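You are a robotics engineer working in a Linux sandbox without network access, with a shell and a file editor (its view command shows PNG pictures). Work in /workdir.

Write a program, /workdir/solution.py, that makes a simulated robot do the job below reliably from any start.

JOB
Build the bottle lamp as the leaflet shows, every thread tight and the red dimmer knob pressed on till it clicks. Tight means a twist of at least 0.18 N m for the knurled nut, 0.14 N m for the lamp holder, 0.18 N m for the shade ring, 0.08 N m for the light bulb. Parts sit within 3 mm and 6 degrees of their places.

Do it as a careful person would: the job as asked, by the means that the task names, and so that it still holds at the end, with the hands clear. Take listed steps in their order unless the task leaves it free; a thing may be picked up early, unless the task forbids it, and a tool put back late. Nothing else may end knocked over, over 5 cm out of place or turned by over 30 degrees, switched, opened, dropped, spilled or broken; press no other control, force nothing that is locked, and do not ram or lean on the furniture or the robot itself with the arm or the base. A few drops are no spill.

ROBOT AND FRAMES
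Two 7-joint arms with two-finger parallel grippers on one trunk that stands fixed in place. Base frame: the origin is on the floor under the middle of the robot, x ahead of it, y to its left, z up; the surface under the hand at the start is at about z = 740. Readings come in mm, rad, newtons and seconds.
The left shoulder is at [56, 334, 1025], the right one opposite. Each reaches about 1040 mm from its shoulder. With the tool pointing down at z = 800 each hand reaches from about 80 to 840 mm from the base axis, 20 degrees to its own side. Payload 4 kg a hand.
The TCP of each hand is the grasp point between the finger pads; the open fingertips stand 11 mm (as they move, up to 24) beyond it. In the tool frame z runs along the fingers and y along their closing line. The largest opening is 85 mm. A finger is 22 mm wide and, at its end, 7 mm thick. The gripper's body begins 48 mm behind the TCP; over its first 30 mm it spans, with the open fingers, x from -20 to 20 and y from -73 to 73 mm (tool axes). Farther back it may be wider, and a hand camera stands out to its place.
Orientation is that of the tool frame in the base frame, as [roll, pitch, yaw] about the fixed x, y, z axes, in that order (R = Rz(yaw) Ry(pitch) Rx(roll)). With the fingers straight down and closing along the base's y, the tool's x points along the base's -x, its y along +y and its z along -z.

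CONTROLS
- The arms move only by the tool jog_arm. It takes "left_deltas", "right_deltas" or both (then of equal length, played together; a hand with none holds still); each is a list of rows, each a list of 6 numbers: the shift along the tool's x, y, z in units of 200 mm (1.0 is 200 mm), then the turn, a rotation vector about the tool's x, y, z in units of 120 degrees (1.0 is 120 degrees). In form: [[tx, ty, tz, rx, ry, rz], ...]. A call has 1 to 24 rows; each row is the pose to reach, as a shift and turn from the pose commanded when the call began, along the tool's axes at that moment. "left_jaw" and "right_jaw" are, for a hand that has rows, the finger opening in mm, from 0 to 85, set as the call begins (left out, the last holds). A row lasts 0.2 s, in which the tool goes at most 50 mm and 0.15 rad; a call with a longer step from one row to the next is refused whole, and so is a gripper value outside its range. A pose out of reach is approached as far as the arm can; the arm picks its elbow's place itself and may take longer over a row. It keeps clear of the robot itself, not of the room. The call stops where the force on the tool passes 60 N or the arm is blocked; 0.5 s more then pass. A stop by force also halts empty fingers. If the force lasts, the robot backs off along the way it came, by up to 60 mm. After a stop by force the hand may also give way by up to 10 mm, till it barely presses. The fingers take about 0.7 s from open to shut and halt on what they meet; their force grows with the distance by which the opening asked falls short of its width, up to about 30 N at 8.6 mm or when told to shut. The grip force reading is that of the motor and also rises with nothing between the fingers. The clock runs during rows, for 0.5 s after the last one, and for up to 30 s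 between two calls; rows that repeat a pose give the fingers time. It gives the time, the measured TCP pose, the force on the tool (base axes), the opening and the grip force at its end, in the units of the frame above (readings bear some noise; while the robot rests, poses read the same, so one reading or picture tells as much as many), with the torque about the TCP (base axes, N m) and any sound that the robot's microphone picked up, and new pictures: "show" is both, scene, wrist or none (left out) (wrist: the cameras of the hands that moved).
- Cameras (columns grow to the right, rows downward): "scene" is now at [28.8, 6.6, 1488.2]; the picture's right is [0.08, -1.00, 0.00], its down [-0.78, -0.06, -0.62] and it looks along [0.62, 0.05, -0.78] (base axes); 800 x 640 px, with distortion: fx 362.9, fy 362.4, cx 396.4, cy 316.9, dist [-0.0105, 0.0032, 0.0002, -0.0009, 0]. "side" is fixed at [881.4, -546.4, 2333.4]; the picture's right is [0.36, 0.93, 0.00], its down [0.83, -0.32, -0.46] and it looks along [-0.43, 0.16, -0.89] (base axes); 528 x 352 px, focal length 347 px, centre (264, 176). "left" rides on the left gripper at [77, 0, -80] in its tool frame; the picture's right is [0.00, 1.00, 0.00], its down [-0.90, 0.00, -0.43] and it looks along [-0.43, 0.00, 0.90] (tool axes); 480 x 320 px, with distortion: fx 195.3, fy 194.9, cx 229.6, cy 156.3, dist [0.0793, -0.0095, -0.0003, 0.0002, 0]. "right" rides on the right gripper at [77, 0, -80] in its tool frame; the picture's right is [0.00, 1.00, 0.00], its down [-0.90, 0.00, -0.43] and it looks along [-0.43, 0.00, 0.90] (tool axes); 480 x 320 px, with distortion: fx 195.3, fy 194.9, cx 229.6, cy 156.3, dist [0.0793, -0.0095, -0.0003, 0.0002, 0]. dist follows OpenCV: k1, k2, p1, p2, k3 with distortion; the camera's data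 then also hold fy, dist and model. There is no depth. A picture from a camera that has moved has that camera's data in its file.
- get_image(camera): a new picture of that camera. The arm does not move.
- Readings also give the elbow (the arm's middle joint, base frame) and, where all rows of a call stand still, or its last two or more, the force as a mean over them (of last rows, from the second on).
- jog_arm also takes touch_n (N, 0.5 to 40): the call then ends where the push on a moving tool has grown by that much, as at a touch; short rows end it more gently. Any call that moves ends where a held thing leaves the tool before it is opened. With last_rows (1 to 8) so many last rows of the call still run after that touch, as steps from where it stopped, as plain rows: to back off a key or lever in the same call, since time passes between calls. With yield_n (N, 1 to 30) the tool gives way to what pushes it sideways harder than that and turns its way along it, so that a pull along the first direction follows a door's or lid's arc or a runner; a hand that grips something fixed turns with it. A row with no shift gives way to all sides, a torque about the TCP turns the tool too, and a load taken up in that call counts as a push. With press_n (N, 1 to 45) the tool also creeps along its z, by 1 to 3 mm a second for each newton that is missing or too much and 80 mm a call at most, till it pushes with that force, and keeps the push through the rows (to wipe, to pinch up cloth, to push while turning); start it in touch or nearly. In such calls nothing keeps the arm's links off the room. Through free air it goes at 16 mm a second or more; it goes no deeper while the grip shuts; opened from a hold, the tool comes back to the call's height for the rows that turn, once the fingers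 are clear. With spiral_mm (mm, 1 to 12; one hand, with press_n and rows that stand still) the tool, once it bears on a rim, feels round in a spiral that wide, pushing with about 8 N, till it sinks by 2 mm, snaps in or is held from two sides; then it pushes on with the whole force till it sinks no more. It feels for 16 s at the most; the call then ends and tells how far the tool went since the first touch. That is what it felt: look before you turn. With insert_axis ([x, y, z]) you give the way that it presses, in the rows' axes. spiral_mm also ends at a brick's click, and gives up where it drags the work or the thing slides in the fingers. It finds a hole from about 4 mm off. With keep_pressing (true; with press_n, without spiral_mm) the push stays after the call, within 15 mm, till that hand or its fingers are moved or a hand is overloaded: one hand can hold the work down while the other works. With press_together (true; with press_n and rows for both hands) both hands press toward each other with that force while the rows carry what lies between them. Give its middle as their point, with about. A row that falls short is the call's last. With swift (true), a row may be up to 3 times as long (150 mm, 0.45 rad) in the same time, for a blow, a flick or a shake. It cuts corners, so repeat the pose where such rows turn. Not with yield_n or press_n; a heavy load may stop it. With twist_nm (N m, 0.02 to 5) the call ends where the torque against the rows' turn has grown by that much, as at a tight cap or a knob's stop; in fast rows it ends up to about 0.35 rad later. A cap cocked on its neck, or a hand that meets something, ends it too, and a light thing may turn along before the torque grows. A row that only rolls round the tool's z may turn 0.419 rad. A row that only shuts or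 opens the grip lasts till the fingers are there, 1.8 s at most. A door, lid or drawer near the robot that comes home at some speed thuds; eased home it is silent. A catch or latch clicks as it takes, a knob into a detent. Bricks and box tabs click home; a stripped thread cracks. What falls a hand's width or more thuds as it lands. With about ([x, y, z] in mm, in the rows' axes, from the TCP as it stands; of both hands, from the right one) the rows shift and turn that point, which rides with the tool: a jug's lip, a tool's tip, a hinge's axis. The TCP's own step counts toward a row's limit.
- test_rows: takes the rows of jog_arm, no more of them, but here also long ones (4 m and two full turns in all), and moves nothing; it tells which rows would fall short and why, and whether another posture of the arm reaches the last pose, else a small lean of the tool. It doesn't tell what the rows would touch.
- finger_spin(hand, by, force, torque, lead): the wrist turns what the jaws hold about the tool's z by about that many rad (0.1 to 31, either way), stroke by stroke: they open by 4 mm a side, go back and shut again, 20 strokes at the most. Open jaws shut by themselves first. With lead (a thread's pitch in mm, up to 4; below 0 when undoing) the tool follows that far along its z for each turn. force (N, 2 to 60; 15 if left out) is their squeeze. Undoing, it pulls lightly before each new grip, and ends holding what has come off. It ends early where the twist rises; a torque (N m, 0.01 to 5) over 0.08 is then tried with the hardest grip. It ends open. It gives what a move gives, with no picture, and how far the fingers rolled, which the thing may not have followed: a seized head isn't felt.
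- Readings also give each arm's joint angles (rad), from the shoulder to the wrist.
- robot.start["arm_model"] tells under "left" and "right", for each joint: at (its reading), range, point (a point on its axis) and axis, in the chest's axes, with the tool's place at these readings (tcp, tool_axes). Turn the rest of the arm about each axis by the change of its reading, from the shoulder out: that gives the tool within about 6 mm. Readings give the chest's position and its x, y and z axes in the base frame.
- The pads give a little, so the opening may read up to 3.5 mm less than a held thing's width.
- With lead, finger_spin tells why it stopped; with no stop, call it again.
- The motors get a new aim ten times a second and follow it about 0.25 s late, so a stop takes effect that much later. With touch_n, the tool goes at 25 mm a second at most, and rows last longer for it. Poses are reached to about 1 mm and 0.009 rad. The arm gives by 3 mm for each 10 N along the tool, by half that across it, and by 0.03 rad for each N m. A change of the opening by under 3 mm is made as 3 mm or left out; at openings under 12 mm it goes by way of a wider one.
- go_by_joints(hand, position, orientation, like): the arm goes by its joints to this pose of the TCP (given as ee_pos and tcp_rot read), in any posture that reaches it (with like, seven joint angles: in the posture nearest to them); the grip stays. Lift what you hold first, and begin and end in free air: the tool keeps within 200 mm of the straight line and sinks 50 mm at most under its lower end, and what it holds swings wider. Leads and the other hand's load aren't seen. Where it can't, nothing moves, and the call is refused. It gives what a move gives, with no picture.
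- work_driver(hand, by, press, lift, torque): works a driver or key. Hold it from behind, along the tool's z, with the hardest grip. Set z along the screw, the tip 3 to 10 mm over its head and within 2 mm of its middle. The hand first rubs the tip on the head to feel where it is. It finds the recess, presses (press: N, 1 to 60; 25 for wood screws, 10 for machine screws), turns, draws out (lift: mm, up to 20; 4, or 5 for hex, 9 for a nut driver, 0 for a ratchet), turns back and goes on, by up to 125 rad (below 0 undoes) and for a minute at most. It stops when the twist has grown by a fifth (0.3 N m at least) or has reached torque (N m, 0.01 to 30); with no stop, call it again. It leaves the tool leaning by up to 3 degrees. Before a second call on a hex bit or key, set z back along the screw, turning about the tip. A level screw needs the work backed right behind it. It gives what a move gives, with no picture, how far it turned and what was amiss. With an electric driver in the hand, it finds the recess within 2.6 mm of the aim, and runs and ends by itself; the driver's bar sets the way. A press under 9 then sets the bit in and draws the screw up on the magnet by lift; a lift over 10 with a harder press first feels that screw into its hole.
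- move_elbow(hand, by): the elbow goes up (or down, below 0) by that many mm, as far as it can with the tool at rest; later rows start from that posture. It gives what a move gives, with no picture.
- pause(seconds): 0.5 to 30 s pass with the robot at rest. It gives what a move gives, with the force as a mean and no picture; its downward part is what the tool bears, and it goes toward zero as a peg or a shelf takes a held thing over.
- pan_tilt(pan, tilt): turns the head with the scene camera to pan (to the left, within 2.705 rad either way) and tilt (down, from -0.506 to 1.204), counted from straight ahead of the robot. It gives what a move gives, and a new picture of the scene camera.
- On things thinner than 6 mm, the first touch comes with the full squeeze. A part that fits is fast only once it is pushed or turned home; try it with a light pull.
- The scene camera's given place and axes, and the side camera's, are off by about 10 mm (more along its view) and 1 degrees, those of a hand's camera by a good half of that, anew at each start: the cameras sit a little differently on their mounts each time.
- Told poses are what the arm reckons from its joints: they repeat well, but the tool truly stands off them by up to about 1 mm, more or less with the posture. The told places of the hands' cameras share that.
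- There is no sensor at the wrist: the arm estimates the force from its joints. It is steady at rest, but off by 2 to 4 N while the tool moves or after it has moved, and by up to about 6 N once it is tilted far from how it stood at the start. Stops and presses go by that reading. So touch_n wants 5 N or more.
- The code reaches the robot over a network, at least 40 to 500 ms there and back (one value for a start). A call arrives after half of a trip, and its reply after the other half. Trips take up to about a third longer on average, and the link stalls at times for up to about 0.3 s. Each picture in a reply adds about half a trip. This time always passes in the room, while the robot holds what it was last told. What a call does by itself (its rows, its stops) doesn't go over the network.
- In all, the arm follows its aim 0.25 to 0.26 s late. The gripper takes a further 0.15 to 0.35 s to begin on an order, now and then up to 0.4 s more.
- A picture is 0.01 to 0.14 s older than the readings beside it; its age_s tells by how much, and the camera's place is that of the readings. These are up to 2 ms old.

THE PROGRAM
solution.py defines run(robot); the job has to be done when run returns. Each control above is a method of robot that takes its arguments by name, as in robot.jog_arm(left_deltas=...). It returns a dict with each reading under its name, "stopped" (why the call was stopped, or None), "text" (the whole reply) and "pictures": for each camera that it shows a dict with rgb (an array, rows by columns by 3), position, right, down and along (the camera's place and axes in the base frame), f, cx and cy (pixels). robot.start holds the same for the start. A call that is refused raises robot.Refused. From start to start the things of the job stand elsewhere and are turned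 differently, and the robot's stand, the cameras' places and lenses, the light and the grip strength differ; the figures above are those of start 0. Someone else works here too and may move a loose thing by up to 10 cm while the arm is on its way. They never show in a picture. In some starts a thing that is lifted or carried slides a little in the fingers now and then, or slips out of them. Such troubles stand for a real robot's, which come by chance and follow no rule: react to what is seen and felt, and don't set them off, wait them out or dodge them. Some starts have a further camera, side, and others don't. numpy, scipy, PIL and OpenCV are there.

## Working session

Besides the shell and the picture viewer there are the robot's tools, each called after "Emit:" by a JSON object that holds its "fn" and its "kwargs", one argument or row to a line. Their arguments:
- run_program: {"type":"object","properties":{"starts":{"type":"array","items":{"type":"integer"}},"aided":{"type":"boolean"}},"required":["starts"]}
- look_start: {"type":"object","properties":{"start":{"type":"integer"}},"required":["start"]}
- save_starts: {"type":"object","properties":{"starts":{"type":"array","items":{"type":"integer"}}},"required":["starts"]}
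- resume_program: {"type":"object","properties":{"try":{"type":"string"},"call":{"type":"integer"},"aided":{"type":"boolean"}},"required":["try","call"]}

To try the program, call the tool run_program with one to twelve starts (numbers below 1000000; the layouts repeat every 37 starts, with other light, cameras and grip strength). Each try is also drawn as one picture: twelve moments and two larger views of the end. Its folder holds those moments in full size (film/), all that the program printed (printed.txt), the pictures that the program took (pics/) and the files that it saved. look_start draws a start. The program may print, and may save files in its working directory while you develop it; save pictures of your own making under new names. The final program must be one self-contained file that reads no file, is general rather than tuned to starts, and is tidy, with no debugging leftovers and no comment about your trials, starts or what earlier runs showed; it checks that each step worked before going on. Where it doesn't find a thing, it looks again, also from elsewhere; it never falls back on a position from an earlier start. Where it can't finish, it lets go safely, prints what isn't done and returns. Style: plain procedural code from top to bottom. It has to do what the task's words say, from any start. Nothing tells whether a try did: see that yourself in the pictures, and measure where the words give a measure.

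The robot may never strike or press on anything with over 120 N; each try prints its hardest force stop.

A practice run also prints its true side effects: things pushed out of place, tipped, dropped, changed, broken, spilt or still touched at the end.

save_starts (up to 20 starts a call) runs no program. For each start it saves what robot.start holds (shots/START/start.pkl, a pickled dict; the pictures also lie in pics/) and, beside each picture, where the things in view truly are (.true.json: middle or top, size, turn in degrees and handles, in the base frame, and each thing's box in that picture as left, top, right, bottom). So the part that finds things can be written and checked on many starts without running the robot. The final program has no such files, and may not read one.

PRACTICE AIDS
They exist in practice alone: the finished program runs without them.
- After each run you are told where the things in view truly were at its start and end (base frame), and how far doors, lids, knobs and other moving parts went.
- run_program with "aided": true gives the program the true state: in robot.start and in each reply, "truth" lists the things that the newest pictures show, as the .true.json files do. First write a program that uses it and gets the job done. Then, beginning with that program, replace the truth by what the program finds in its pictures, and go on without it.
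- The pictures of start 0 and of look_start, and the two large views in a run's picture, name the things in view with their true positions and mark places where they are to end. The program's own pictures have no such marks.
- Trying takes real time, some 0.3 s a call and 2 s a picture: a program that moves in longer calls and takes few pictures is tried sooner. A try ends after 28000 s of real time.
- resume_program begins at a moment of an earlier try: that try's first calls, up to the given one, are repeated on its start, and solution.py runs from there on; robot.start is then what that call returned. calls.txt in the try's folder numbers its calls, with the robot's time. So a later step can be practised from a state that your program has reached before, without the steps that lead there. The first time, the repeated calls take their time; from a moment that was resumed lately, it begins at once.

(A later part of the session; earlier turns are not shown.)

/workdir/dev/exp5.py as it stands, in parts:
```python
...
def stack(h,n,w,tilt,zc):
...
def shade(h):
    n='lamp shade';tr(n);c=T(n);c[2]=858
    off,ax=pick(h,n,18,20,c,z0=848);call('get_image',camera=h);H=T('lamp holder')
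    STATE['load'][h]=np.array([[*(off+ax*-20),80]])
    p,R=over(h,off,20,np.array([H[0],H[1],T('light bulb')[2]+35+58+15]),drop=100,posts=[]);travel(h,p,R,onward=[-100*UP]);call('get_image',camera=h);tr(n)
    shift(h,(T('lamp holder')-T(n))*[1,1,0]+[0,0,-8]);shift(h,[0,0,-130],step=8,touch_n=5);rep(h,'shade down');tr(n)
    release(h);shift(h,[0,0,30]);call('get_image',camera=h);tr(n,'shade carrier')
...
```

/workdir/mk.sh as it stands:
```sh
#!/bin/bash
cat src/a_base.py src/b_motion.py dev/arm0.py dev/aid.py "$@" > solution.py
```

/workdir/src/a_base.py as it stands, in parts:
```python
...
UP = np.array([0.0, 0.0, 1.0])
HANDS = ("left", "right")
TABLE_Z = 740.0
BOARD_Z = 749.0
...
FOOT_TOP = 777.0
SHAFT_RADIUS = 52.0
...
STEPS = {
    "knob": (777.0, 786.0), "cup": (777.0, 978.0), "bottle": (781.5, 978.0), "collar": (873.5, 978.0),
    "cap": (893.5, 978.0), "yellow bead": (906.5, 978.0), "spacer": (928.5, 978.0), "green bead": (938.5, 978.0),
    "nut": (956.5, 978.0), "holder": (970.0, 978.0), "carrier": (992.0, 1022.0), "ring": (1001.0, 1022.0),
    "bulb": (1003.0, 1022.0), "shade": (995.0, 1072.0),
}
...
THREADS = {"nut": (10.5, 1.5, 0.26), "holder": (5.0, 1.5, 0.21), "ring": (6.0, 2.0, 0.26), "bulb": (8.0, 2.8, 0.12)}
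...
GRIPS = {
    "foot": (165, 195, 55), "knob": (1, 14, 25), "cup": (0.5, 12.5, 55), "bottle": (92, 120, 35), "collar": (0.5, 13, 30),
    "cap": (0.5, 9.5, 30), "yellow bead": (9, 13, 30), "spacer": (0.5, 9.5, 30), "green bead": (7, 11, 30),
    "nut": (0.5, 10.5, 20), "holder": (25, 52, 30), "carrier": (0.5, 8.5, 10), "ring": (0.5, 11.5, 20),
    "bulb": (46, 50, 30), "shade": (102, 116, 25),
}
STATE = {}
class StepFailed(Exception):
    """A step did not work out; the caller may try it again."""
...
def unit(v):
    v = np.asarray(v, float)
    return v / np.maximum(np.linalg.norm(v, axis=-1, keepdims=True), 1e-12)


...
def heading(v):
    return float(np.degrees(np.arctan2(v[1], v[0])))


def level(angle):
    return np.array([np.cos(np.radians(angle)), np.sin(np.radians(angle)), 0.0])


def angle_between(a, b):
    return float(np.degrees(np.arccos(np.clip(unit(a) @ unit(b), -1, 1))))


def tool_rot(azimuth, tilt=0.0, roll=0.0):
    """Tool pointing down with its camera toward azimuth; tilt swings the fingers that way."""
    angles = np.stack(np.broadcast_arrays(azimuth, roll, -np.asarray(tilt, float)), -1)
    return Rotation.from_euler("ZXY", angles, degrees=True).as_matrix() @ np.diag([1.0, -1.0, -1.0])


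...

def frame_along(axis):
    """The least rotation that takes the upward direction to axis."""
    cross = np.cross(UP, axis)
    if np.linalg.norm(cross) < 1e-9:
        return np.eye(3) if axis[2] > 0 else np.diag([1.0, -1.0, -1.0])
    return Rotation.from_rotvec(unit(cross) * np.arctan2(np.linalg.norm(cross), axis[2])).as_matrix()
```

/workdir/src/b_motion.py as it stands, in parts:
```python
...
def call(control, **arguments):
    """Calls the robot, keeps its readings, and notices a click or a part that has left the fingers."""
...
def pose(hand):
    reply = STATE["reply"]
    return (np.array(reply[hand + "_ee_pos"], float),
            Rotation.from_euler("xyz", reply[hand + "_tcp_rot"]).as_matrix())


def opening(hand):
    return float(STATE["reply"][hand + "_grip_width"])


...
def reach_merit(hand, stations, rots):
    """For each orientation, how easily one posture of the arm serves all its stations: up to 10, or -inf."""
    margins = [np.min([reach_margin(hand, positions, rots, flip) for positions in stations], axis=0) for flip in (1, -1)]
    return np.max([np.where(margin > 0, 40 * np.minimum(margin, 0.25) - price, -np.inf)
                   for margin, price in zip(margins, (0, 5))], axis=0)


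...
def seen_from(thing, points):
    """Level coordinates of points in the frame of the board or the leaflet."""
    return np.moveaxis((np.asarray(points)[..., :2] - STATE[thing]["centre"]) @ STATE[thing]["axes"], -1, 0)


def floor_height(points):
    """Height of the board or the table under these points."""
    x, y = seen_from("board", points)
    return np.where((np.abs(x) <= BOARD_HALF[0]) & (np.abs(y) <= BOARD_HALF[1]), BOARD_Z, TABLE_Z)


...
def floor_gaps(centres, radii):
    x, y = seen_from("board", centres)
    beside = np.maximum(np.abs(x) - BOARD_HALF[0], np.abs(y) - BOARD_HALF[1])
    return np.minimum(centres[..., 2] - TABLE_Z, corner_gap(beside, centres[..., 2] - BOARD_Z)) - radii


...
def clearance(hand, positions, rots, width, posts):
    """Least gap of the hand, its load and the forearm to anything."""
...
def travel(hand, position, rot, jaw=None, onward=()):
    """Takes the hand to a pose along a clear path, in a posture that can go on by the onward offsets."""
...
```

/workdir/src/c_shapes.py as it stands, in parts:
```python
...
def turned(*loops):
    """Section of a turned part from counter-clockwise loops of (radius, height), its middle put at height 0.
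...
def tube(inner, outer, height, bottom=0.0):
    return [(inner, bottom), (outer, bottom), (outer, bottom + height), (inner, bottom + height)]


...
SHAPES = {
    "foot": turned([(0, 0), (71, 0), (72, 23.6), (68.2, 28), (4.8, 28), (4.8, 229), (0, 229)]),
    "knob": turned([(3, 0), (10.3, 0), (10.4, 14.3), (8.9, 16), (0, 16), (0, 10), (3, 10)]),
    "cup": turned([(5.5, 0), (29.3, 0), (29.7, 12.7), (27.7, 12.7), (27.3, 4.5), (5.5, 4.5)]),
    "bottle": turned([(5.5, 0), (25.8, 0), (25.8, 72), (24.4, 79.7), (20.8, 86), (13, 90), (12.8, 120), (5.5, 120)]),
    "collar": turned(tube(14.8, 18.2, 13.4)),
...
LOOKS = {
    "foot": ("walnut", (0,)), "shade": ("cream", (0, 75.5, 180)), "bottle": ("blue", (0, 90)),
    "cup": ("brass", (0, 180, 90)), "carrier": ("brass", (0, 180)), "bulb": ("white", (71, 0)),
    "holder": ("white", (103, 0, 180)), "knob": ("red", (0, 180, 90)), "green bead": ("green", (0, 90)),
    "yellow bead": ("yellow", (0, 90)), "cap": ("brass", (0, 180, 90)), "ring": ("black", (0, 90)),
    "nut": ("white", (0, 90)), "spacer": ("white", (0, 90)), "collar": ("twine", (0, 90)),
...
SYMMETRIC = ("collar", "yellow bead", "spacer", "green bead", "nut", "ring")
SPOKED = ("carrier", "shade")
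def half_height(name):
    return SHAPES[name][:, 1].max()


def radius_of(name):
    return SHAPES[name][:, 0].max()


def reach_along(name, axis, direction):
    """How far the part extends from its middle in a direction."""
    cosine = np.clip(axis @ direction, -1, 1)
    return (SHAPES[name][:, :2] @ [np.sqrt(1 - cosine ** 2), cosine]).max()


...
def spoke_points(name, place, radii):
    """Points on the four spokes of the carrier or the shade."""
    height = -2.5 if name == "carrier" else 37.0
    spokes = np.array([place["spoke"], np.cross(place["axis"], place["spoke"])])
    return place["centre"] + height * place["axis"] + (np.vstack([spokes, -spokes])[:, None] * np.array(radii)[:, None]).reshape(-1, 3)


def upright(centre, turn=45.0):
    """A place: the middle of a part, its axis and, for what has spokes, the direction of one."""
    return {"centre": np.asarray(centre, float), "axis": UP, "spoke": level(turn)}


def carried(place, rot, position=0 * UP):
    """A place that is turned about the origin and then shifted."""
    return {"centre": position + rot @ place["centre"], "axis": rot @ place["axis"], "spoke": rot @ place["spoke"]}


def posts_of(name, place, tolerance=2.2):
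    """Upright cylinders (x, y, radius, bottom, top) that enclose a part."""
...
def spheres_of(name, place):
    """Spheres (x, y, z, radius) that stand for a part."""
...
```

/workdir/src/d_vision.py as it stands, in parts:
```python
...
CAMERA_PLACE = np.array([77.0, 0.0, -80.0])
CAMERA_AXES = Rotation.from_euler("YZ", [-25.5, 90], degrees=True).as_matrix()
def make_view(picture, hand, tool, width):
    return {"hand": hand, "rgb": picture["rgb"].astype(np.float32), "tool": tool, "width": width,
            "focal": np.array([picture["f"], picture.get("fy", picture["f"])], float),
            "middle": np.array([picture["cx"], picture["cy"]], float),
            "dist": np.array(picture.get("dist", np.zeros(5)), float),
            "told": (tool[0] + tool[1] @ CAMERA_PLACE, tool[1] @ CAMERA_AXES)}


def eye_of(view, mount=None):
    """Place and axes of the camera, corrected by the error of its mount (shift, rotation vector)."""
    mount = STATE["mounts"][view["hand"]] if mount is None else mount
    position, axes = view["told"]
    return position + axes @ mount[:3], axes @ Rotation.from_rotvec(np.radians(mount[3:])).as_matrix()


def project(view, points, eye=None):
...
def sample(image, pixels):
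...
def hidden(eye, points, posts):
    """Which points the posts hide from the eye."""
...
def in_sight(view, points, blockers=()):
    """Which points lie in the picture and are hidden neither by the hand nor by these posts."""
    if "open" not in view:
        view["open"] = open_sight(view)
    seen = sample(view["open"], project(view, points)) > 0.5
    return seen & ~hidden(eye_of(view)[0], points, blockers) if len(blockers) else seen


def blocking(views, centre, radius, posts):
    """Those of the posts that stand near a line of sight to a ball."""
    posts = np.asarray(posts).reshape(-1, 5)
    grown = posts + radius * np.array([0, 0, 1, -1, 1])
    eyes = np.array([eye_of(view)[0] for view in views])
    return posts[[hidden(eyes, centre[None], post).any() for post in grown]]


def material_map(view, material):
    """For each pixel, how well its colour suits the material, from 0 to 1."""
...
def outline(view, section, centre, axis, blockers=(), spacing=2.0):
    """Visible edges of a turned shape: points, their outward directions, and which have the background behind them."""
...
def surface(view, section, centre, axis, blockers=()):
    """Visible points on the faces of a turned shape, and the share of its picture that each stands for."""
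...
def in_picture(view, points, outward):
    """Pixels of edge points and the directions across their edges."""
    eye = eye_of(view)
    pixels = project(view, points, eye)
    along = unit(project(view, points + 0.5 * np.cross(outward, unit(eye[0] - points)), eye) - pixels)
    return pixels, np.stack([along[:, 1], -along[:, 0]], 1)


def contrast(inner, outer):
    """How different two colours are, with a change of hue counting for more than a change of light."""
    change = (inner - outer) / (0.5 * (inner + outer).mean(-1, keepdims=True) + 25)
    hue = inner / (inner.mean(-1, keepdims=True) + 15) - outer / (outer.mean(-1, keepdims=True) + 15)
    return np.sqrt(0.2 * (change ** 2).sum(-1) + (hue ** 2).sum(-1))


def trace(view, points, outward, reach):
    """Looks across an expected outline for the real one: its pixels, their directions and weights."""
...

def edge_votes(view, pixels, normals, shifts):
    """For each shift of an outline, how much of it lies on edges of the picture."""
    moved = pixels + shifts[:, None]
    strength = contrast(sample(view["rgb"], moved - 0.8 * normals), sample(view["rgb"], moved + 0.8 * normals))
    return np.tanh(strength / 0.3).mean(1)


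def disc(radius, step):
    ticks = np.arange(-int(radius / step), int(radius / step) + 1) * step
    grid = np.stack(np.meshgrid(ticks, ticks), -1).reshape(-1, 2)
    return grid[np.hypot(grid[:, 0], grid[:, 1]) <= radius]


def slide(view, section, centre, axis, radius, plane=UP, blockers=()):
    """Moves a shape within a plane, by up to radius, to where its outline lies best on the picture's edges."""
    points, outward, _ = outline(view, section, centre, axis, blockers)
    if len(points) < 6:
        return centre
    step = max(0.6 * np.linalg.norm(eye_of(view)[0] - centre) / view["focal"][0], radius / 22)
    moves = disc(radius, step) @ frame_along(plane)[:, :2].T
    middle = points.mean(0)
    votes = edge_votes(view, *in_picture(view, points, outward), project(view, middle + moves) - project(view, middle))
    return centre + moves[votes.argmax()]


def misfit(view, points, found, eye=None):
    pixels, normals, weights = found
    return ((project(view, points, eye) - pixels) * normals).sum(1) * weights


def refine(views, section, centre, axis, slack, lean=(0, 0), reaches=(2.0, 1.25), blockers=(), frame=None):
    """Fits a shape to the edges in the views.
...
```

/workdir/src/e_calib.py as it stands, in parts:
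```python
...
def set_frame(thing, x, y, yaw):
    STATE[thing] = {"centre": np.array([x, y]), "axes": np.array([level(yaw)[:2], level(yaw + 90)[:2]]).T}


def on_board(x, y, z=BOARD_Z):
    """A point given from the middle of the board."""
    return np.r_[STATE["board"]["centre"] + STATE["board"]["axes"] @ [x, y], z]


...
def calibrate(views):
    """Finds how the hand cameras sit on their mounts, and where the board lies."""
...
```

```bash
cd /workdir && python3 - <<'E'
p='src/a_base.py';s=open(p).read()
a=s.index('def frame_along')
s=s[:a]+'''def frame_along(axis, start=UP):
    """The least rotation that takes the direction start to axis."""
    cross = np.cross(start, axis)
    if np.linalg.norm(cross) < 1e-9:
        return np.eye(3) if axis @ start > 0 else np.diag([1.0, -1.0, -1.0])
    return Rotation.from_rotvec(unit(cross) * np.arctan2(np.linalg.norm(cross), axis @ start)).as_matrix()


def leaning(azimuth, tilt):
    return level(azimuth) * np.sin(np.radians(tilt)) + UP * np.cos(np.radians(tilt))


def apart(a, b):
    """Level distance between points."""
    return np.linalg.norm(np.asarray(a)[..., :2] - np.asarray(b)[..., :2], axis=-1)


def circle(radius, count):
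    return radius * np.array([level(angle) for angle in np.arange(count) * 360 / count])


def combinations(*values):
    return [grid.ravel().astype(float) for grid in np.meshgrid(*values, indexing="ij")]


def jitter(count):
    """Noise for the merits of choices, so that a step that is tried again is done in another way."""
    return 3.0 * min(STATE["setbacks"], 3) * STATE["random"].random(count)
'''
open(p,'w').write(s)

p='src/c_shapes.py';s=open(p).read()
s=s.replace('''def carried(place''','''def lying(centre, axis):
    return {"centre": centre, "axis": axis, "spoke": frame_along(axis)[:, 0]}


def carried(place''')
s=s.replace('''def reach_along''','''def size_of(name):
    return float(np.hypot(*SHAPES[name][:, :2].T).max())


def reach_along''')
open(p,'w').write(s)
E
cat > src/f_find.py <<'E'


# ---------------------------------------------------------------- finding things in pictures

def top_view(views, material, middle, half, height):
    """A grid on the table and how much of a material the views show at that height above it."""
    ticks = [np.arange(-span, span + 1, 3.0) for span in half]
    flat = middle[:2] + np.stack(np.meshgrid(*ticks, indexing="ij"), -1)
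    grid = np.concatenate([flat, rest_height(flat)[..., None] + height], -1)
    total, weight = 0.0, 0.02
    for view in views:
        share = in_sight(view, grid) * np.minimum(1, 350 / np.linalg.norm(grid - eye_of(view)[0], axis=-1)) ** 3
        total, weight = total + share * sample(material_map(view, material), project(view, grid)), weight + share
    return grid, (total / weight).astype(np.float32)


def find_leaflet(views):
    """Finds the line on which the leaflet stands."""
    grid, paper = top_view(views, "white", on_board(270, 150), (210, 480), 3.0)
    local = grid[:61, :161, :2] - grid[30, 80, :2]
    best = (-np.inf,)
    for yaw in np.arange(-24.0, 24.1, 1.5):
        behind, along = local @ level(yaw)[:2], local @ level(yaw + 90)[:2]
        kernel = (np.abs(behind) < 18) * (np.abs(along) < 205) * np.sign(behind)
        votes = cv2.filter2D(paper, -1, kernel.astype(np.float32), borderType=cv2.BORDER_CONSTANT)
        best = max(best, (votes.max(), yaw, votes.argmax()))
    set_frame("leaflet", *grid.reshape(-1, 3)[best[2], :2], best[1])


def on_table(points):
    """Which points lie on the open part of the table."""
    x, y = seen_from("board", points)
    behind, along = seen_from("leaflet", points)
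    return (x > -208) & (x < 330) & (np.abs(y) < np.where(x > 70, 495, 630)) & ((behind < 0) | (np.abs(along) > 300))


def rest_height(points):
    """Height of whatever a small thing would lie on at these points."""
    heights = floor_height(points)
    if "foot" in STATE["parts"]:
        heights = np.where(apart(points, STATE["parts"]["foot"]["centre"]) < 70, FOOT_TOP, heights)
    return heights


def candidates(views, name, tilt, middle, half, count):
    """The places where the views best show a patch of this part's colour and size."""
    standing = tilt in (0, 180)
    height = 28.0 if name == "foot" else min(reach_along(name, leaning(0, tilt), -UP) * (1.6 if standing else 1.0), 65.0)
    size = radius_of(name) if standing else np.sqrt(radius_of(name) * half_height(name))
    grid, shown = top_view(views, LOOKS[name][0], middle, half, height)
    ticks = np.arange(-int(size / 3 + 5), int(size / 3 + 5) + 1) * 3.0
    radii = np.hypot(ticks, ticks[:, None])
    hole = SHAPES[name][:, 0].min() if standing and name != "shade" else 0.0
    inside, around = (radii < size) & (radii > hole - 1), (radii > size + 3) & (radii < size + 13)
    votes = cv2.filter2D(shown, -1, (inside / inside.sum() - 0.7 * around / around.sum()).astype(np.float32)) * on_table(grid)
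    found = []
    while len(found) < count and votes.max() > 0.12:
        peak = grid.reshape(-1, 3)[votes.argmax()]
        found.append((float(votes.max()), peak))
        votes[apart(grid, peak) < 1.3 * size + 6] = 0
    return found


def evidence(view, name, centre, axis, moves, blockers=()):
    """How much of a part the view shows, and for each move of the part how well its colour and its edges fit."""
    inner, areas = surface(view, SHAPES[name], centre, axis, blockers)
    points, outward, behind = outline(view, SHAPES[name], centre, axis, blockers, 3.0)
    if areas.sum() < 0.15 or len(points) < 5:
        return 0.0, np.zeros(len(moves)), np.zeros(len(moves))
    middle = areas @ inner / areas.sum()
    shifts = project(view, middle + moves) - project(view, middle)
    shown = material_map(view, LOOKS[name][0])
    colour = sample(shown, project(view, inner) + shifts[:, None]) @ areas / areas.sum()
    pixels, normals = in_picture(view, points, outward)
    normals *= np.sign(((project(view, points + outward) - pixels) * normals).sum(1))[:, None]
    if behind.any():
        colour *= 1 - 0.7 * sample(shown, (pixels + 3.0 * normals)[behind] + shifts[:, None]).mean(1)
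    weight = areas.sum() * min(1.0, 250 / np.linalg.norm(eye_of(view)[0] - centre)) ** 2
    return weight, colour, edge_votes(view, pixels, normals, shifts)


def best_move(views, name, centre, axis, moves, blockers=()):
    """Tries these moves of a part; gives how well the best one fits the views, and where it leads."""
    total, weights = 0.0, 0.03
    for view in views:
        weight, colour, edges = evidence(view, name, centre, axis, moves, blockers)
        total, weights = total + weight * colour * (0.3 + edges), weights + weight
    return float(total.max() / weights), centre + moves[total.argmax()]


def level_moves(radius):
    return np.pad(disc(radius, radius / 7), ((0, 0), (0, 1)))


def rated(views, name, centre, axis, blockers=()):
    """A place with its score (how well it suits the views, 0 to 1) and its merit (which also counts how much it explains)."""
    total, length, weights = 0.0, 0.0, 0.0
    for view in views:
        weight, colour, _ = evidence(view, name, centre, axis, np.zeros((1, 3)), blockers)
        if weight:
            points, outward, _ = outline(view, SHAPES[name], centre, axis, blockers)
            found = trace(view, points, outward, 1.5)
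            sharp = np.mean(found[2] * (np.abs(misfit(view, points, found)) < 0.9 * found[2]))
            total, weights = total + weight * colour[0] * (0.15 + 0.85 * sharp), weights + weight
            length += weight * len(points) * np.linalg.norm(eye_of(view)[0] - centre) / view["focal"][0]
    score = total / (weights + 0.03)
    flipped = axis[2] < -0.7 and name not in SYMMETRIC and name not in STATE["fallen"]
    merit = score * (length / (weights + 1e-9) / 100) ** 0.25 * (0.75 if flipped else 1.0)
    return dict(lying(centre, axis), score=score, merit=merit, shown=weights)


def best_views(views, name, centre, blockers, count=4):
    """The views that show most of a part."""
    probes = centre + 0.6 * radius_of(name) * np.vstack([UP, circle(1.0, 6) + 0.3 * UP])
    merits = [in_sight(view, probes, blockers).mean() ** 2 / np.linalg.norm(eye_of(view)[0] - centre) for view in views]
    return [views[k] for k in np.argsort(merits)[::-1][:count] if merits[k] > 0]


def settled(name, centre, axis):
    """Middle and axis of a part that rests at this spot about as it is turned, and whether the ground there is even."""
    axis = -axis if name in SYMMETRIC and axis[2] < 0 else axis
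    tilt = min(LOOKS[name][1], key=lambda tilt: abs(tilt - angle_between(axis, UP)))
    axis = leaning(heading(axis), tilt)
    extent = max(radius_of(name), half_height(name) * np.hypot(*axis[:2]))
    ground = (floor_height if name == "foot" else rest_height)(centre + np.vstack([0 * UP, circle(extent, 12)]))
    tips = 4.2 if name == "carrier" and tilt else 0.0
    return np.r_[centre[:2], ground[0] + tips + reach_along(name, axis, -UP)], axis, np.ptp(ground) == 0


def sunk(name, centre, axis):
    """How deep a part would reach into the board or the table."""
    corners = SHAPES[name][:, None, :1] * circle(1.0, 16) + SHAPES[name][:, None, 1:2] * UP
    return max(0.0, -floor_gaps(centre + corners @ frame_along(axis).T, 0.0).min())


def polish(views, name, centre, axis, blockers):
    """Fits a resting part to the edges; it may lean where the ground is uneven or the views call for it."""
    rest, rest_axis, even = settled(name, centre, axis)
    fit = refine(views, SHAPES[name], rest, rest_axis, (3, 3, 0), (0, 8 * (abs(rest_axis[2]) < 0.99)), blockers=blockers)
    best = rated(views, name, *fit[:2], blockers)
    if name != "foot" and not (even and best["score"] > 0.72):
        fit = (centre, axis)
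        for _ in range(2):
            fit = refine(views, SHAPES[name], *fit[:2], (3, 3, 3), (9, 9), blockers=blockers)
        loose = rated(views, name, *fit[:2], blockers)
        price = (0.06 if even else 0.02) + 0.03 * max(0.0, sunk(name, *fit[:2]) - 1.0)
        if loose["score"] - price > best["score"]:
            best = dict(loose, merit=loose["merit"] * (1 - price / loose["score"]))
    return dict(best, spoke=find_spoke(views, name, best, blockers)) if name in SPOKED else best


def fit_at(views, name, spot, tilt, blockers):
    """The fits of a part that rests with this tilt near a spot."""
    views = best_views(views, name, spot, blockers)
    if not views:
        return []
    blockers = blocking(views, spot, 2 * size_of(name), blockers)
    turns = [0] if tilt in (0, 180) else range(0, 180 if name in SYMMETRIC else 360, 20)
    radius = 5 + 0.3 * max(radius_of(name), half_height(name) * (name != "foot"))
    rests = [settled(name, spot, leaning(turn, tilt))[:2] for turn in turns]
    tries = [(*best_move(views[:3], name, centre, axis, level_moves(radius), blockers), axis) for centre, axis in rests]
    tries = sorted(tries, key=lambda entry: -entry[0])[:2]
    return [polish(views, name, best_move(views, name, centre, axis, level_moves(radius / 3), blockers)[1], axis, blockers)
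            for score, centre, axis in tries if score > max(0.08, 0.8 * tries[0][0])]


def search(views, name, middle, half, blockers, count=4):
    """The fair fits of a part within a region, one for each spot, the best one first."""
    found = []
    for tilt in LOOKS[name][1]:
        for vote, spot in candidates(views, name, tilt, middle, half, count):
            if vote > 0.6 * max([fit["score"] for fit in found], default=0):
                found += fit_at(views, name, spot, tilt, blockers)
    found = sorted((fit for fit in found if fit["score"] > 0.15), key=lambda fit: -fit["merit"])
    return [fit for k, fit in enumerate(found) if all(apart(fit["centre"], better["centre"]) > 15 for better in found[:k])]


def find_spoke(views, name, place, blockers=()):
    """The direction of one of the four spokes of the carrier or the shade."""
    frame, turns = frame_along(place["axis"]), np.arange(0.0, 90.0, 1.5)
    radii = np.arange(26, 72, 4) if name == "carrier" else np.arange(14, 40, 3)
    points = np.array([spoke_points(name, dict(place, spoke=frame @ level(turn)), radii) for turn in turns])
    votes = sum((sample(material_map(view, "brass"), project(view, points)) * in_sight(view, points, blockers)).sum(1) for view in views)
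    votes = np.maximum(votes - 0.5 * (votes.max() + np.median(votes)), 0)
    return frame @ level(np.degrees(np.angle(votes @ np.exp(4j * np.radians(turns)))) / 4)


def find_shaft(views, blockers=()):
    """Looks for the dimmer's shaft, a light dot on the dark foot, and notes it; tells whether it stood out."""
    middle = np.r_[STATE["parts"]["foot"]["centre"][:2], STEPS["knob"][1]]
    tops = middle + np.vstack([circle(SHAFT_RADIUS + off, 400) for off in (-1, 0, 1)])
    blockers = [*blockers, (*middle[:2], 8.0, FOOT_TOP, STEPS["cup"][1])]
    total, count = 0.0, 0.2
    for view in views:
        light = np.log(cv2.GaussianBlur(view["rgb"][..., 2], (0, 0), 0.7) + 12)
        stands_out = sample(light, project(view, tops)) - sample(light, project(view, tops[:, None] + circle(7.0, 8))).max(1)
        seen = in_sight(view, tops, blockers)
        total, count = total + seen * stands_out, count + seen
    votes = total / count
    if votes.max() < 0.12:
        return False
    top = refine(views, turned(tube(0, 3, 9)), tops[votes.argmax()] - 4.5 * UP, UP, (1, 1, 0), reaches=(1.25, 1.0), blockers=blockers)[0]
    STATE["shaft"] = (top - middle) * [1, 1, 0]
    return True
E
cat > src/g_world.py <<'E'


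# ---------------------------------------------------------------- what lies where

def part_posts(skip=()):
    return [post for name, place in STATE["parts"].items() if name not in skip for post in posts_of(name, place)]


def obstacles(skip=()):
    """Posts for all the parts and for the bulb's stand and the pegs of the board."""
    if not STATE["surveyed"]:
        return [(600.0, 0.0, 600.0, TABLE_Z, 990.0)]
    stand = [(*on_board(-30 + x, -150 + y)[:2], 11.0, TABLE_Z, 765.0) for x in (-11, 11) for y in (-11, 11)]
    pegs = [(*on_board(-90, y)[:2], 4.5, TABLE_Z, 760.0) for y in (160, 230, 300)]
    return part_posts(skip) + stand + pegs


def lamp_parts():
    return ["foot"] + STATE["built"]


def loose_kin(name):
    """The parts, not yet on the lamp, that have the same colour as this one."""
    return [other for other in LOOKS if LOOKS[other][0] == LOOKS[name][0] and other not in STATE["built"]]


def overlap(fits):
    return any(apart(a["centre"], b["centre"]) < 0.8 * (radius_of(m) + radius_of(n))
               for (m, a), (n, b) in itertools.combinations(fits.items(), 2))


def note_place(name, place):
    """Notes where a part is; what is built on the foot goes along with it."""
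    if name == "foot" and name in STATE["parts"]:
        for built in STATE["built"]:
            moved = STATE["parts"][built]["centre"] + (place["centre"] - STATE["parts"]["foot"]["centre"]) * [1, 1, 0]
            STATE["parts"][built] = dict(STATE["parts"][built], centre=moved)
    STATE["parts"][name] = place


def seat_of(name):
    """The place of a part on the finished lamp, its spokes turned as the leaflet shows them from above."""
    centre = np.r_[STATE["parts"]["foot"]["centre"][:2], STEPS[name][0] + half_height(name)]
    guide = STATE["parts"]["carrier"]["spoke"] if name == "shade" else STATE["shaft"]
    return upright(centre + STATE["shaft"] * (name == "knob"), heading(guide) + 45)


def thread_run(name):
    return THREADS[name][0] if name in THREADS else 0.0


# ---------------------------------------------------------------- looking

def look(hand):
    STATE["pictures"][hand] = call("get_image", camera=hand)["pictures"][hand]
    STATE["aim"][hand] = None
    return make_view(STATE["pictures"][hand], hand, pose(hand), opening(hand))


def look_at(target, radius, distances, slant, skip=()):
    """Takes a picture of the surroundings of a point, about slant off the vertical, from where little hides it."""
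    azimuths, tilts, distances = combinations(np.arange(-180, 180, 20), (-10, 10, 30, 45, 60, 80), distances)
    rots = tool_rot(azimuths, tilts)
    eyes = target - distances[:, None] * (rots @ CAMERA_AXES[:, 2])
    positions, posts = eyes - rots @ CAMERA_PLACE, obstacles()
    seen = 1 - hidden(eyes[:, None], target + circle(radius, 8), part_posts(skip)).mean(1)
    merits = 50 * seen - 0.4 * np.abs(np.abs(tilts - 25.5) - slant) - 0.06 * distances + jitter(len(rots))
    choices = []
    for hand in HANDS:
        gaps = clearance(hand, positions, rots, 85, posts)
        way = np.linalg.norm(positions - pose(hand)[0], axis=1) + 300 * STATE["parked"][hand]
        total = merits + np.where(gaps > 10, np.minimum(gaps, 28), -np.inf) + reach_merit(hand, [positions], rots) - 0.012 * way
        choices.append((total.max(), hand, total.argmax()))
    merit, hand, best = max(choices)
    if not np.isfinite(merit):
        raise StepFailed("no hand gets a look at it")
    travel(hand, positions[best], rots[best], 85)
    return look(hand)


def survey():
    """Looks over the table with both hands, calibrates their cameras and notes where the parts lie."""
    views = []
    for hand, side in zip(HANDS, (1, -1)):
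        for eye, azimuth, tilt, jaw in (((520, 290, 1165), 0, 25, 85), ((440, 150, 1130), -60, 8, 40),
                                        ((560, 260, 1150), -75, 50, 85), ((450, 240, 1150), 40, 25, 55)):
            rot = tool_rot(side * azimuth, tilt)
            travel(hand, np.array(eye) * [1, side, 1] - rot @ CAMERA_PLACE, rot, jaw)
            views.append(look(hand))
    calibrate(views)
    find_leaflet(views)
    find_parts(views)
    if "foot" not in STATE["parts"]:
        hunt("foot")
    STATE["surveyed"] = True


def find_parts(views):
    """Notes the places of all parts, sharing out the spots among those of one colour."""
    for kin in dict.fromkeys(tuple(loose_kin(name)) for name in LOOKS):
        blockers = part_posts()
        fits = [search(views, name, on_board(50, 0), (270, 600), blockers, 2 + len(kin)) + [None] for name in kin]
        shares = [{name: fit for name, fit in zip(kin, share) if fit} for share in itertools.product(*fits)]
        STATE["parts"].update(max((share for share in shares if not overlap(share)),
                                  key=lambda share: sum(fit["merit"] for fit in share.values())))


def review(view, near, skip):
    """Notes which loose parts round a point have been moved."""
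    for name, place in list(STATE["parts"].items()):
        if name not in lamp_parts() + skip and apart(place["centre"], near) < 220:
            blockers = part_posts([name])
            weight, colour, _ = evidence(view, name, place["centre"], place["axis"], level_moves(4.0), blockers)
            if weight > 0.3 and colour.max() < 0.2:
                for fit in search([view], name, place["centre"], (120, 120), blockers, 2)[:1]:
                    if fit["score"] > 0.35:
                        STATE["parts"][name] = fit


def inspect(name):
    """Looks closely at where a part is thought to be and notes which one lies there and how.

    Gives the view if it is this part.
    """
    place, kin = STATE["parts"][name], loose_kin(name)
    skip = lamp_parts() if name == "foot" else [other for other in kin if other in STATE["parts"]
                                                and apart(STATE["parts"][other]["centre"], place["centre"]) < 15]
    spot = place["centre"] - UP * (90 if name == "foot" else 0)
    view = look_at(spot, radius_of(name), 1.5 * size_of(name) + np.array([160, 220, 300]), 35, skip)
    review(view, spot, skip)
    blockers = part_posts(skip)
    fits = [(other, fit) for other in kin for tilt in LOOKS[other][1] for fit in fit_at([view], other, spot, tilt, blockers)]
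    fits.append((name, polish([view], name, place["centre"], place["axis"], blockers)))
    found, fit = max(fits, key=lambda entry: entry[1]["merit"] * (1.08 if entry[0] == name else 1.0))
    if fit["score"] > 0.2 and found == name:
        note_place(name, fit)
        return view
    STATE["lost at"][name] = spot
    if name != "foot":
        del STATE["parts"][name]
    if fit["score"] > 0.3:
        STATE["lost at"][name] = STATE["parts"].get(found, place)["centre"]
        STATE["parts"][found] = fit
    return None


def hunt(name):
    """Looks over the table, from where a part was last seen outward, and gives a close view of it."""
    last = STATE["lost at"].get(name, on_board(0, 0))
    spots = sorted((on_board(x, y) for x in (-110, 130) for y in (-450, -270, -90, 90, 270, 450)), key=lambda spot: apart(spot, last))
    for spot in [np.r_[last[:2], BOARD_Z]] + spots:
        try:
            view = look_at(spot, 70.0, (300, 370, 450), 15)
        except StepFailed:
            continue
        blockers = part_posts(lamp_parts() if name == "foot" else [name])
        for fit in search([view], name, spot, (190, 190), blockers, 6)[:2]:
            note_place(name, fit)
            close = inspect(name)
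            if close:
                return close
    raise StepFailed("it is nowhere to be seen")


def locate(name):
    """Makes sure where a loose part lies and gives a close view of it."""
    return (inspect(name) if name in STATE["parts"] else None) or hunt(name)


def track(name, views):
    """Fits a loose part anew with the last of these views added; tells whether it is still there."""
    place = STATE["parts"][name]
    blockers = blocking(views, place["centre"], 2 * size_of(name), part_posts([name]))
    centre = best_move(views[-1:], name, place["centre"], place["axis"], level_moves(7.0), blockers)[1]
    fits = [polish(views, name, start, place["axis"], blockers) for start in (place["centre"], centre)]
    fit = max(fits, key=lambda fit: fit["score"])
    here = rated(views[-1:], name, fit["centre"], fit["axis"], blockers)["score"]
    if here > 0.17:
        note_place(name, fit)
    return here > 0.17


def see_lamp(view, blockers=(), skip=()):
    """Fits the foot with all that is built on it to a view and notes where it stands."""
    foot = STATE["parts"]["foot"]
    centre = np.r_[foot["centre"][:2], eye_of(view)[0][2] - 170]
    section = np.vstack([SHAPES[name] + (STATE["parts"][name]["centre"][2] - centre[2]) * np.eye(8)[1]
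                         for name in lamp_parts() if name != "knob" and name not in skip])
    starts = (centre, slide(view, section, centre, UP, 12.0, blockers))
    fits = [refine([view], section, start, UP, (3, 3, 0), blockers=blockers) for start in starts]
    centre, _, support = max(fits, key=lambda fit: fit[2])
    if support < 0.3:
        STATE["lamp unsure"] = True
        raise StepFailed("the lamp is not where it was")
    note_place("foot", dict(foot, centre=np.r_[centre[:2], foot["centre"][2]]))


def see_hold(view):
    """Fits the held part to a view, in case it sits otherwise in the fingers than it was picked up."""
    hand, (position, rot) = view["hand"], view["tool"]
    hold = STATE["held"][hand]
    name, side = hold["name"], rot[:, 1]
    guess = carried(hold, rot, position)
    pivot = guess["centre"] + (np.mean(GRIPS[name][:2]) - half_height(name)) * guess["axis"]
    sight = unit(pivot - eye_of(view)[0])
    moves = np.arange(-10, 10.1, 0.5)[:, None] * unit(np.cross(sight, side))
    tries = []
    for tilt, depth in zip(*combinations((0, -7, 7, -15, 15, -25, 25), (0, -6, 6))):
        turn = Rotation.from_rotvec(np.radians(tilt) * side).as_matrix()
        score, centre = best_move([view], name, pivot + turn @ (guess["centre"] - pivot) + depth * sight, turn @ guess["axis"], moves)
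        tries.append((score, centre, turn @ guess["axis"]))
    tries = sorted(tries, key=lambda entry: -entry[0])[:3]
    fits = []
    for centre, axis, slack, lean, price in [(guess["centre"], guess["axis"], 1.5, 0.7, 0.0)] + [(c, a, 4.0, 7.0, 0.05) for _, c, a in tries]:
        frame = np.array([side, np.cross(axis, side), axis]).T
        fit = refine([view], SHAPES[name], centre, axis, (0.2, slack, slack), (lean, 0.3), (2.0, 1.25, 1.25), frame=frame)
        fits.append((fit[2] - price, *fit[:2]))
    support, centre, axis = max(fits, key=lambda fit: fit[0])
    if support < 0.25:
        raise StepFailed("it cannot be made out in the fingers")
    place = {"centre": centre, "axis": axis, "spoke": frame_along(axis, guess["axis"]) @ guess["spoke"]}
    note_hold(hand, name, place)
    return place


def note_hold(hand, name, place):
    position, rot = pose(hand)
    hold = carried(place, rot.T, -rot.T @ position)
    STATE["held"][hand] = dict(hold, name=name, spheres=spheres_of(name, hold))


def held_place(hand):
    position, rot = pose(hand)
    return carried(STATE["held"][hand], rot, position)


def see_on_lamp(name):
    """Looks for a part on the lamp and notes it there; gives how far it is above its seat, or None if it is not seated."""
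    seat, others = seat_of(name), [other for other in lamp_parts() if other != name]
    view = look_at(seat["centre"], radius_of(name) + 4, 1.5 * size_of(name) + np.array([160, 220, 300]), 50, [name])
    see_lamp(view, posts_of(name, seat), [name])
    seat = seat_of(name)
    blockers = [post for other in others for post in posts_of(other, STATE["parts"][other], 0.5)]
    blockers = blocking([view], seat["centre"], 2 * size_of(name), blockers + part_posts(others + [name]))
    rises = np.arange(-2.0, thread_run(name) + 5, 0.5)[:, None] * UP
    centre = best_move([view], name, seat["centre"], UP, rises, blockers)[1]
    slack = (3, 3, 0.5) if name == "shade" else (1, 1, 2)
    fit = rated([view], name, *refine([view], SHAPES[name], centre, UP, slack, (2, 2), blockers=blockers)[:2], blockers)
    if fit["score"] < 0.35:
        starts = [best_move([view], name, seat["centre"] + rise * UP, UP, level_moves(12.0), blockers)
                  for rise in np.arange(0, STEPS[name][1] - STEPS[name][0] + 8, 6.0)]
        askew = (max(starts, key=lambda start: start[0])[1], UP)
        for _ in range(3):
            askew = refine([view], SHAPES[name], *askew[:2], (3, 3, 3), (12, 12), blockers=blockers)
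        askew = rated([view], name, *askew[:2], blockers)
        fit = askew if askew["score"] > fit["score"] + 0.1 else fit
    if name in STATE["built"]:
        STATE["built"].remove(name)
    if fit["score"] < 0.15:
        STATE["parts"].pop(name, None)
        STATE["lost at"][name] = seat["centre"]
        return None
    STATE["parts"][name] = dict(fit, spoke=find_spoke([view], name, fit, blockers)) if name in SPOKED else fit
    rise = fit["centre"][2] - seat["centre"][2]
    if apart(fit["centre"], seat["centre"]) > 2.2 or angle_between(fit["axis"], UP) > 5 or rise > thread_run(name) + 2.7:
        return None
    STATE["built"].append(name)
    STATE["parts"][name] = upright(seat["centre"] + np.clip(rise, 0, thread_run(name)) * UP, heading(STATE["parts"][name]["spoke"]))
    return rise
E
python3 - <<'E'
p='/workdir/src/d_vision.py';s=open(p).read()
a=s.index('def slide');b=s.index('def misfit')
s=s[:a]+'''def slide(view, section, centre, axis, radius, blockers=()):
    """Moves a shape on the level, by up to radius, to where its outline lies best on the picture's edges."""
    points, outward, _ = outline(view, section, centre, axis, blockers, 3.0)
    if len(points) < 6:
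        return centre
    moves = np.pad(disc(radius, radius / 12), ((0, 0), (0, 1)))
    pixels, normals = in_picture(view, points, outward)
    return centre + moves[edge_votes(view, project(view, points + moves[:, None]), normals).argmax()]


'''+s[b:]
s=s.replace('''def edge_votes(view, pixels, normals, shifts):
    """For each shift of an outline, how much of it lies on edges of the picture."""
    moved = pixels + shifts[:, None]
    strength = contrast(sample(view["rgb"], moved - 0.8 * normals), sample(view["rgb"], moved + 0.8 * normals))''','''def edge_votes(view, outlines, normals):
    """For each outline, given in pixels, how much of it lies on edges of the picture."""
    strength = contrast(sample(view["rgb"], outlines - 0.8 * normals), sample(view["rgb"], outlines + 0.8 * normals))''')
open(p,'w').write(s)
p='/workdir/src/f_find.py';s=open(p).read()
s=s.replace('edge_votes(view, pixels, normals, shifts)','edge_votes(view, pixels + shifts[:, None], normals)')
open(p,'w').write(s)
E
```

```text
(no output)
```

```bash
cd /workdir && ls -la src && wc -l src/*.py && for f in src/*.py; do python3 -m py_compile $f || echo BAD $f; done; rm -rf src/__pycache__; tail -5 src/g_world.py; grep -n "def slide" -A10 src/d_vision.py
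```

```text
total 92
drwxr-xr-x  2 agent agent  4096 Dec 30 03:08 .
drwxr-xr-x 10 agent agent  4096 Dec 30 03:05 ..
-rw-r--r--  1 agent agent  3852 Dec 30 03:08 a_base.py
-rw-r--r--  1 agent agent 18795 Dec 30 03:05 b_motion.py
-rw-r--r--  1 agent agent  7776 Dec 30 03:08 c_shapes.py
-rw-r--r--  1 agent agent 15070 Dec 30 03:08 d_vision.py
-rw-r--r--  1 agent agent  6073 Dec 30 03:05 e_calib.py
-rw-r--r--  1 agent agent 11521 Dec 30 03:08 f_find.py
-rw-r--r--  1 agent agent 13393 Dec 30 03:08 g_world.py
  108 src/a_base.py
  383 src/b_motion.py
  166 src/c_shapes.py
  279 src/d_vision.py
  116 src/e_calib.py
  204 src/f_find.py
  269 src/g_world.py
 1525 total
    if apart(fit["centre"], seat["centre"]) > 2.2 or angle_between(fit["axis"], UP) > 5 or rise > thread_run(name) + 2.7:
        return None
    STATE["built"].append(name)
    STATE["parts"][name] = upright(seat["centre"] + np.clip(rise, 0, thread_run(name)) * UP, heading(STATE["parts"][name]["spoke"]))
    return rise
228:def slide(view, section, centre, axis, radius, blockers=()):
229-    """Moves a shape on the level, by up to radius, to where its outline lies best on the picture's edges."""
230-    points, outward, _ = outline(view, section, centre, axis, blockers, 3.0)
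231-    if len(points) < 6:
232-        return centre
233-    moves = np.pad(disc(radius, radius / 12), ((0, 0), (0, 1)))
234-    pixels, normals = in_picture(view, points, outward)
235-    return centre + moves[edge_votes(view, project(view, points + moves[:, None]), normals).argmax()]
236-
237-
238-def misfit(view, points, found, eye=None):
```

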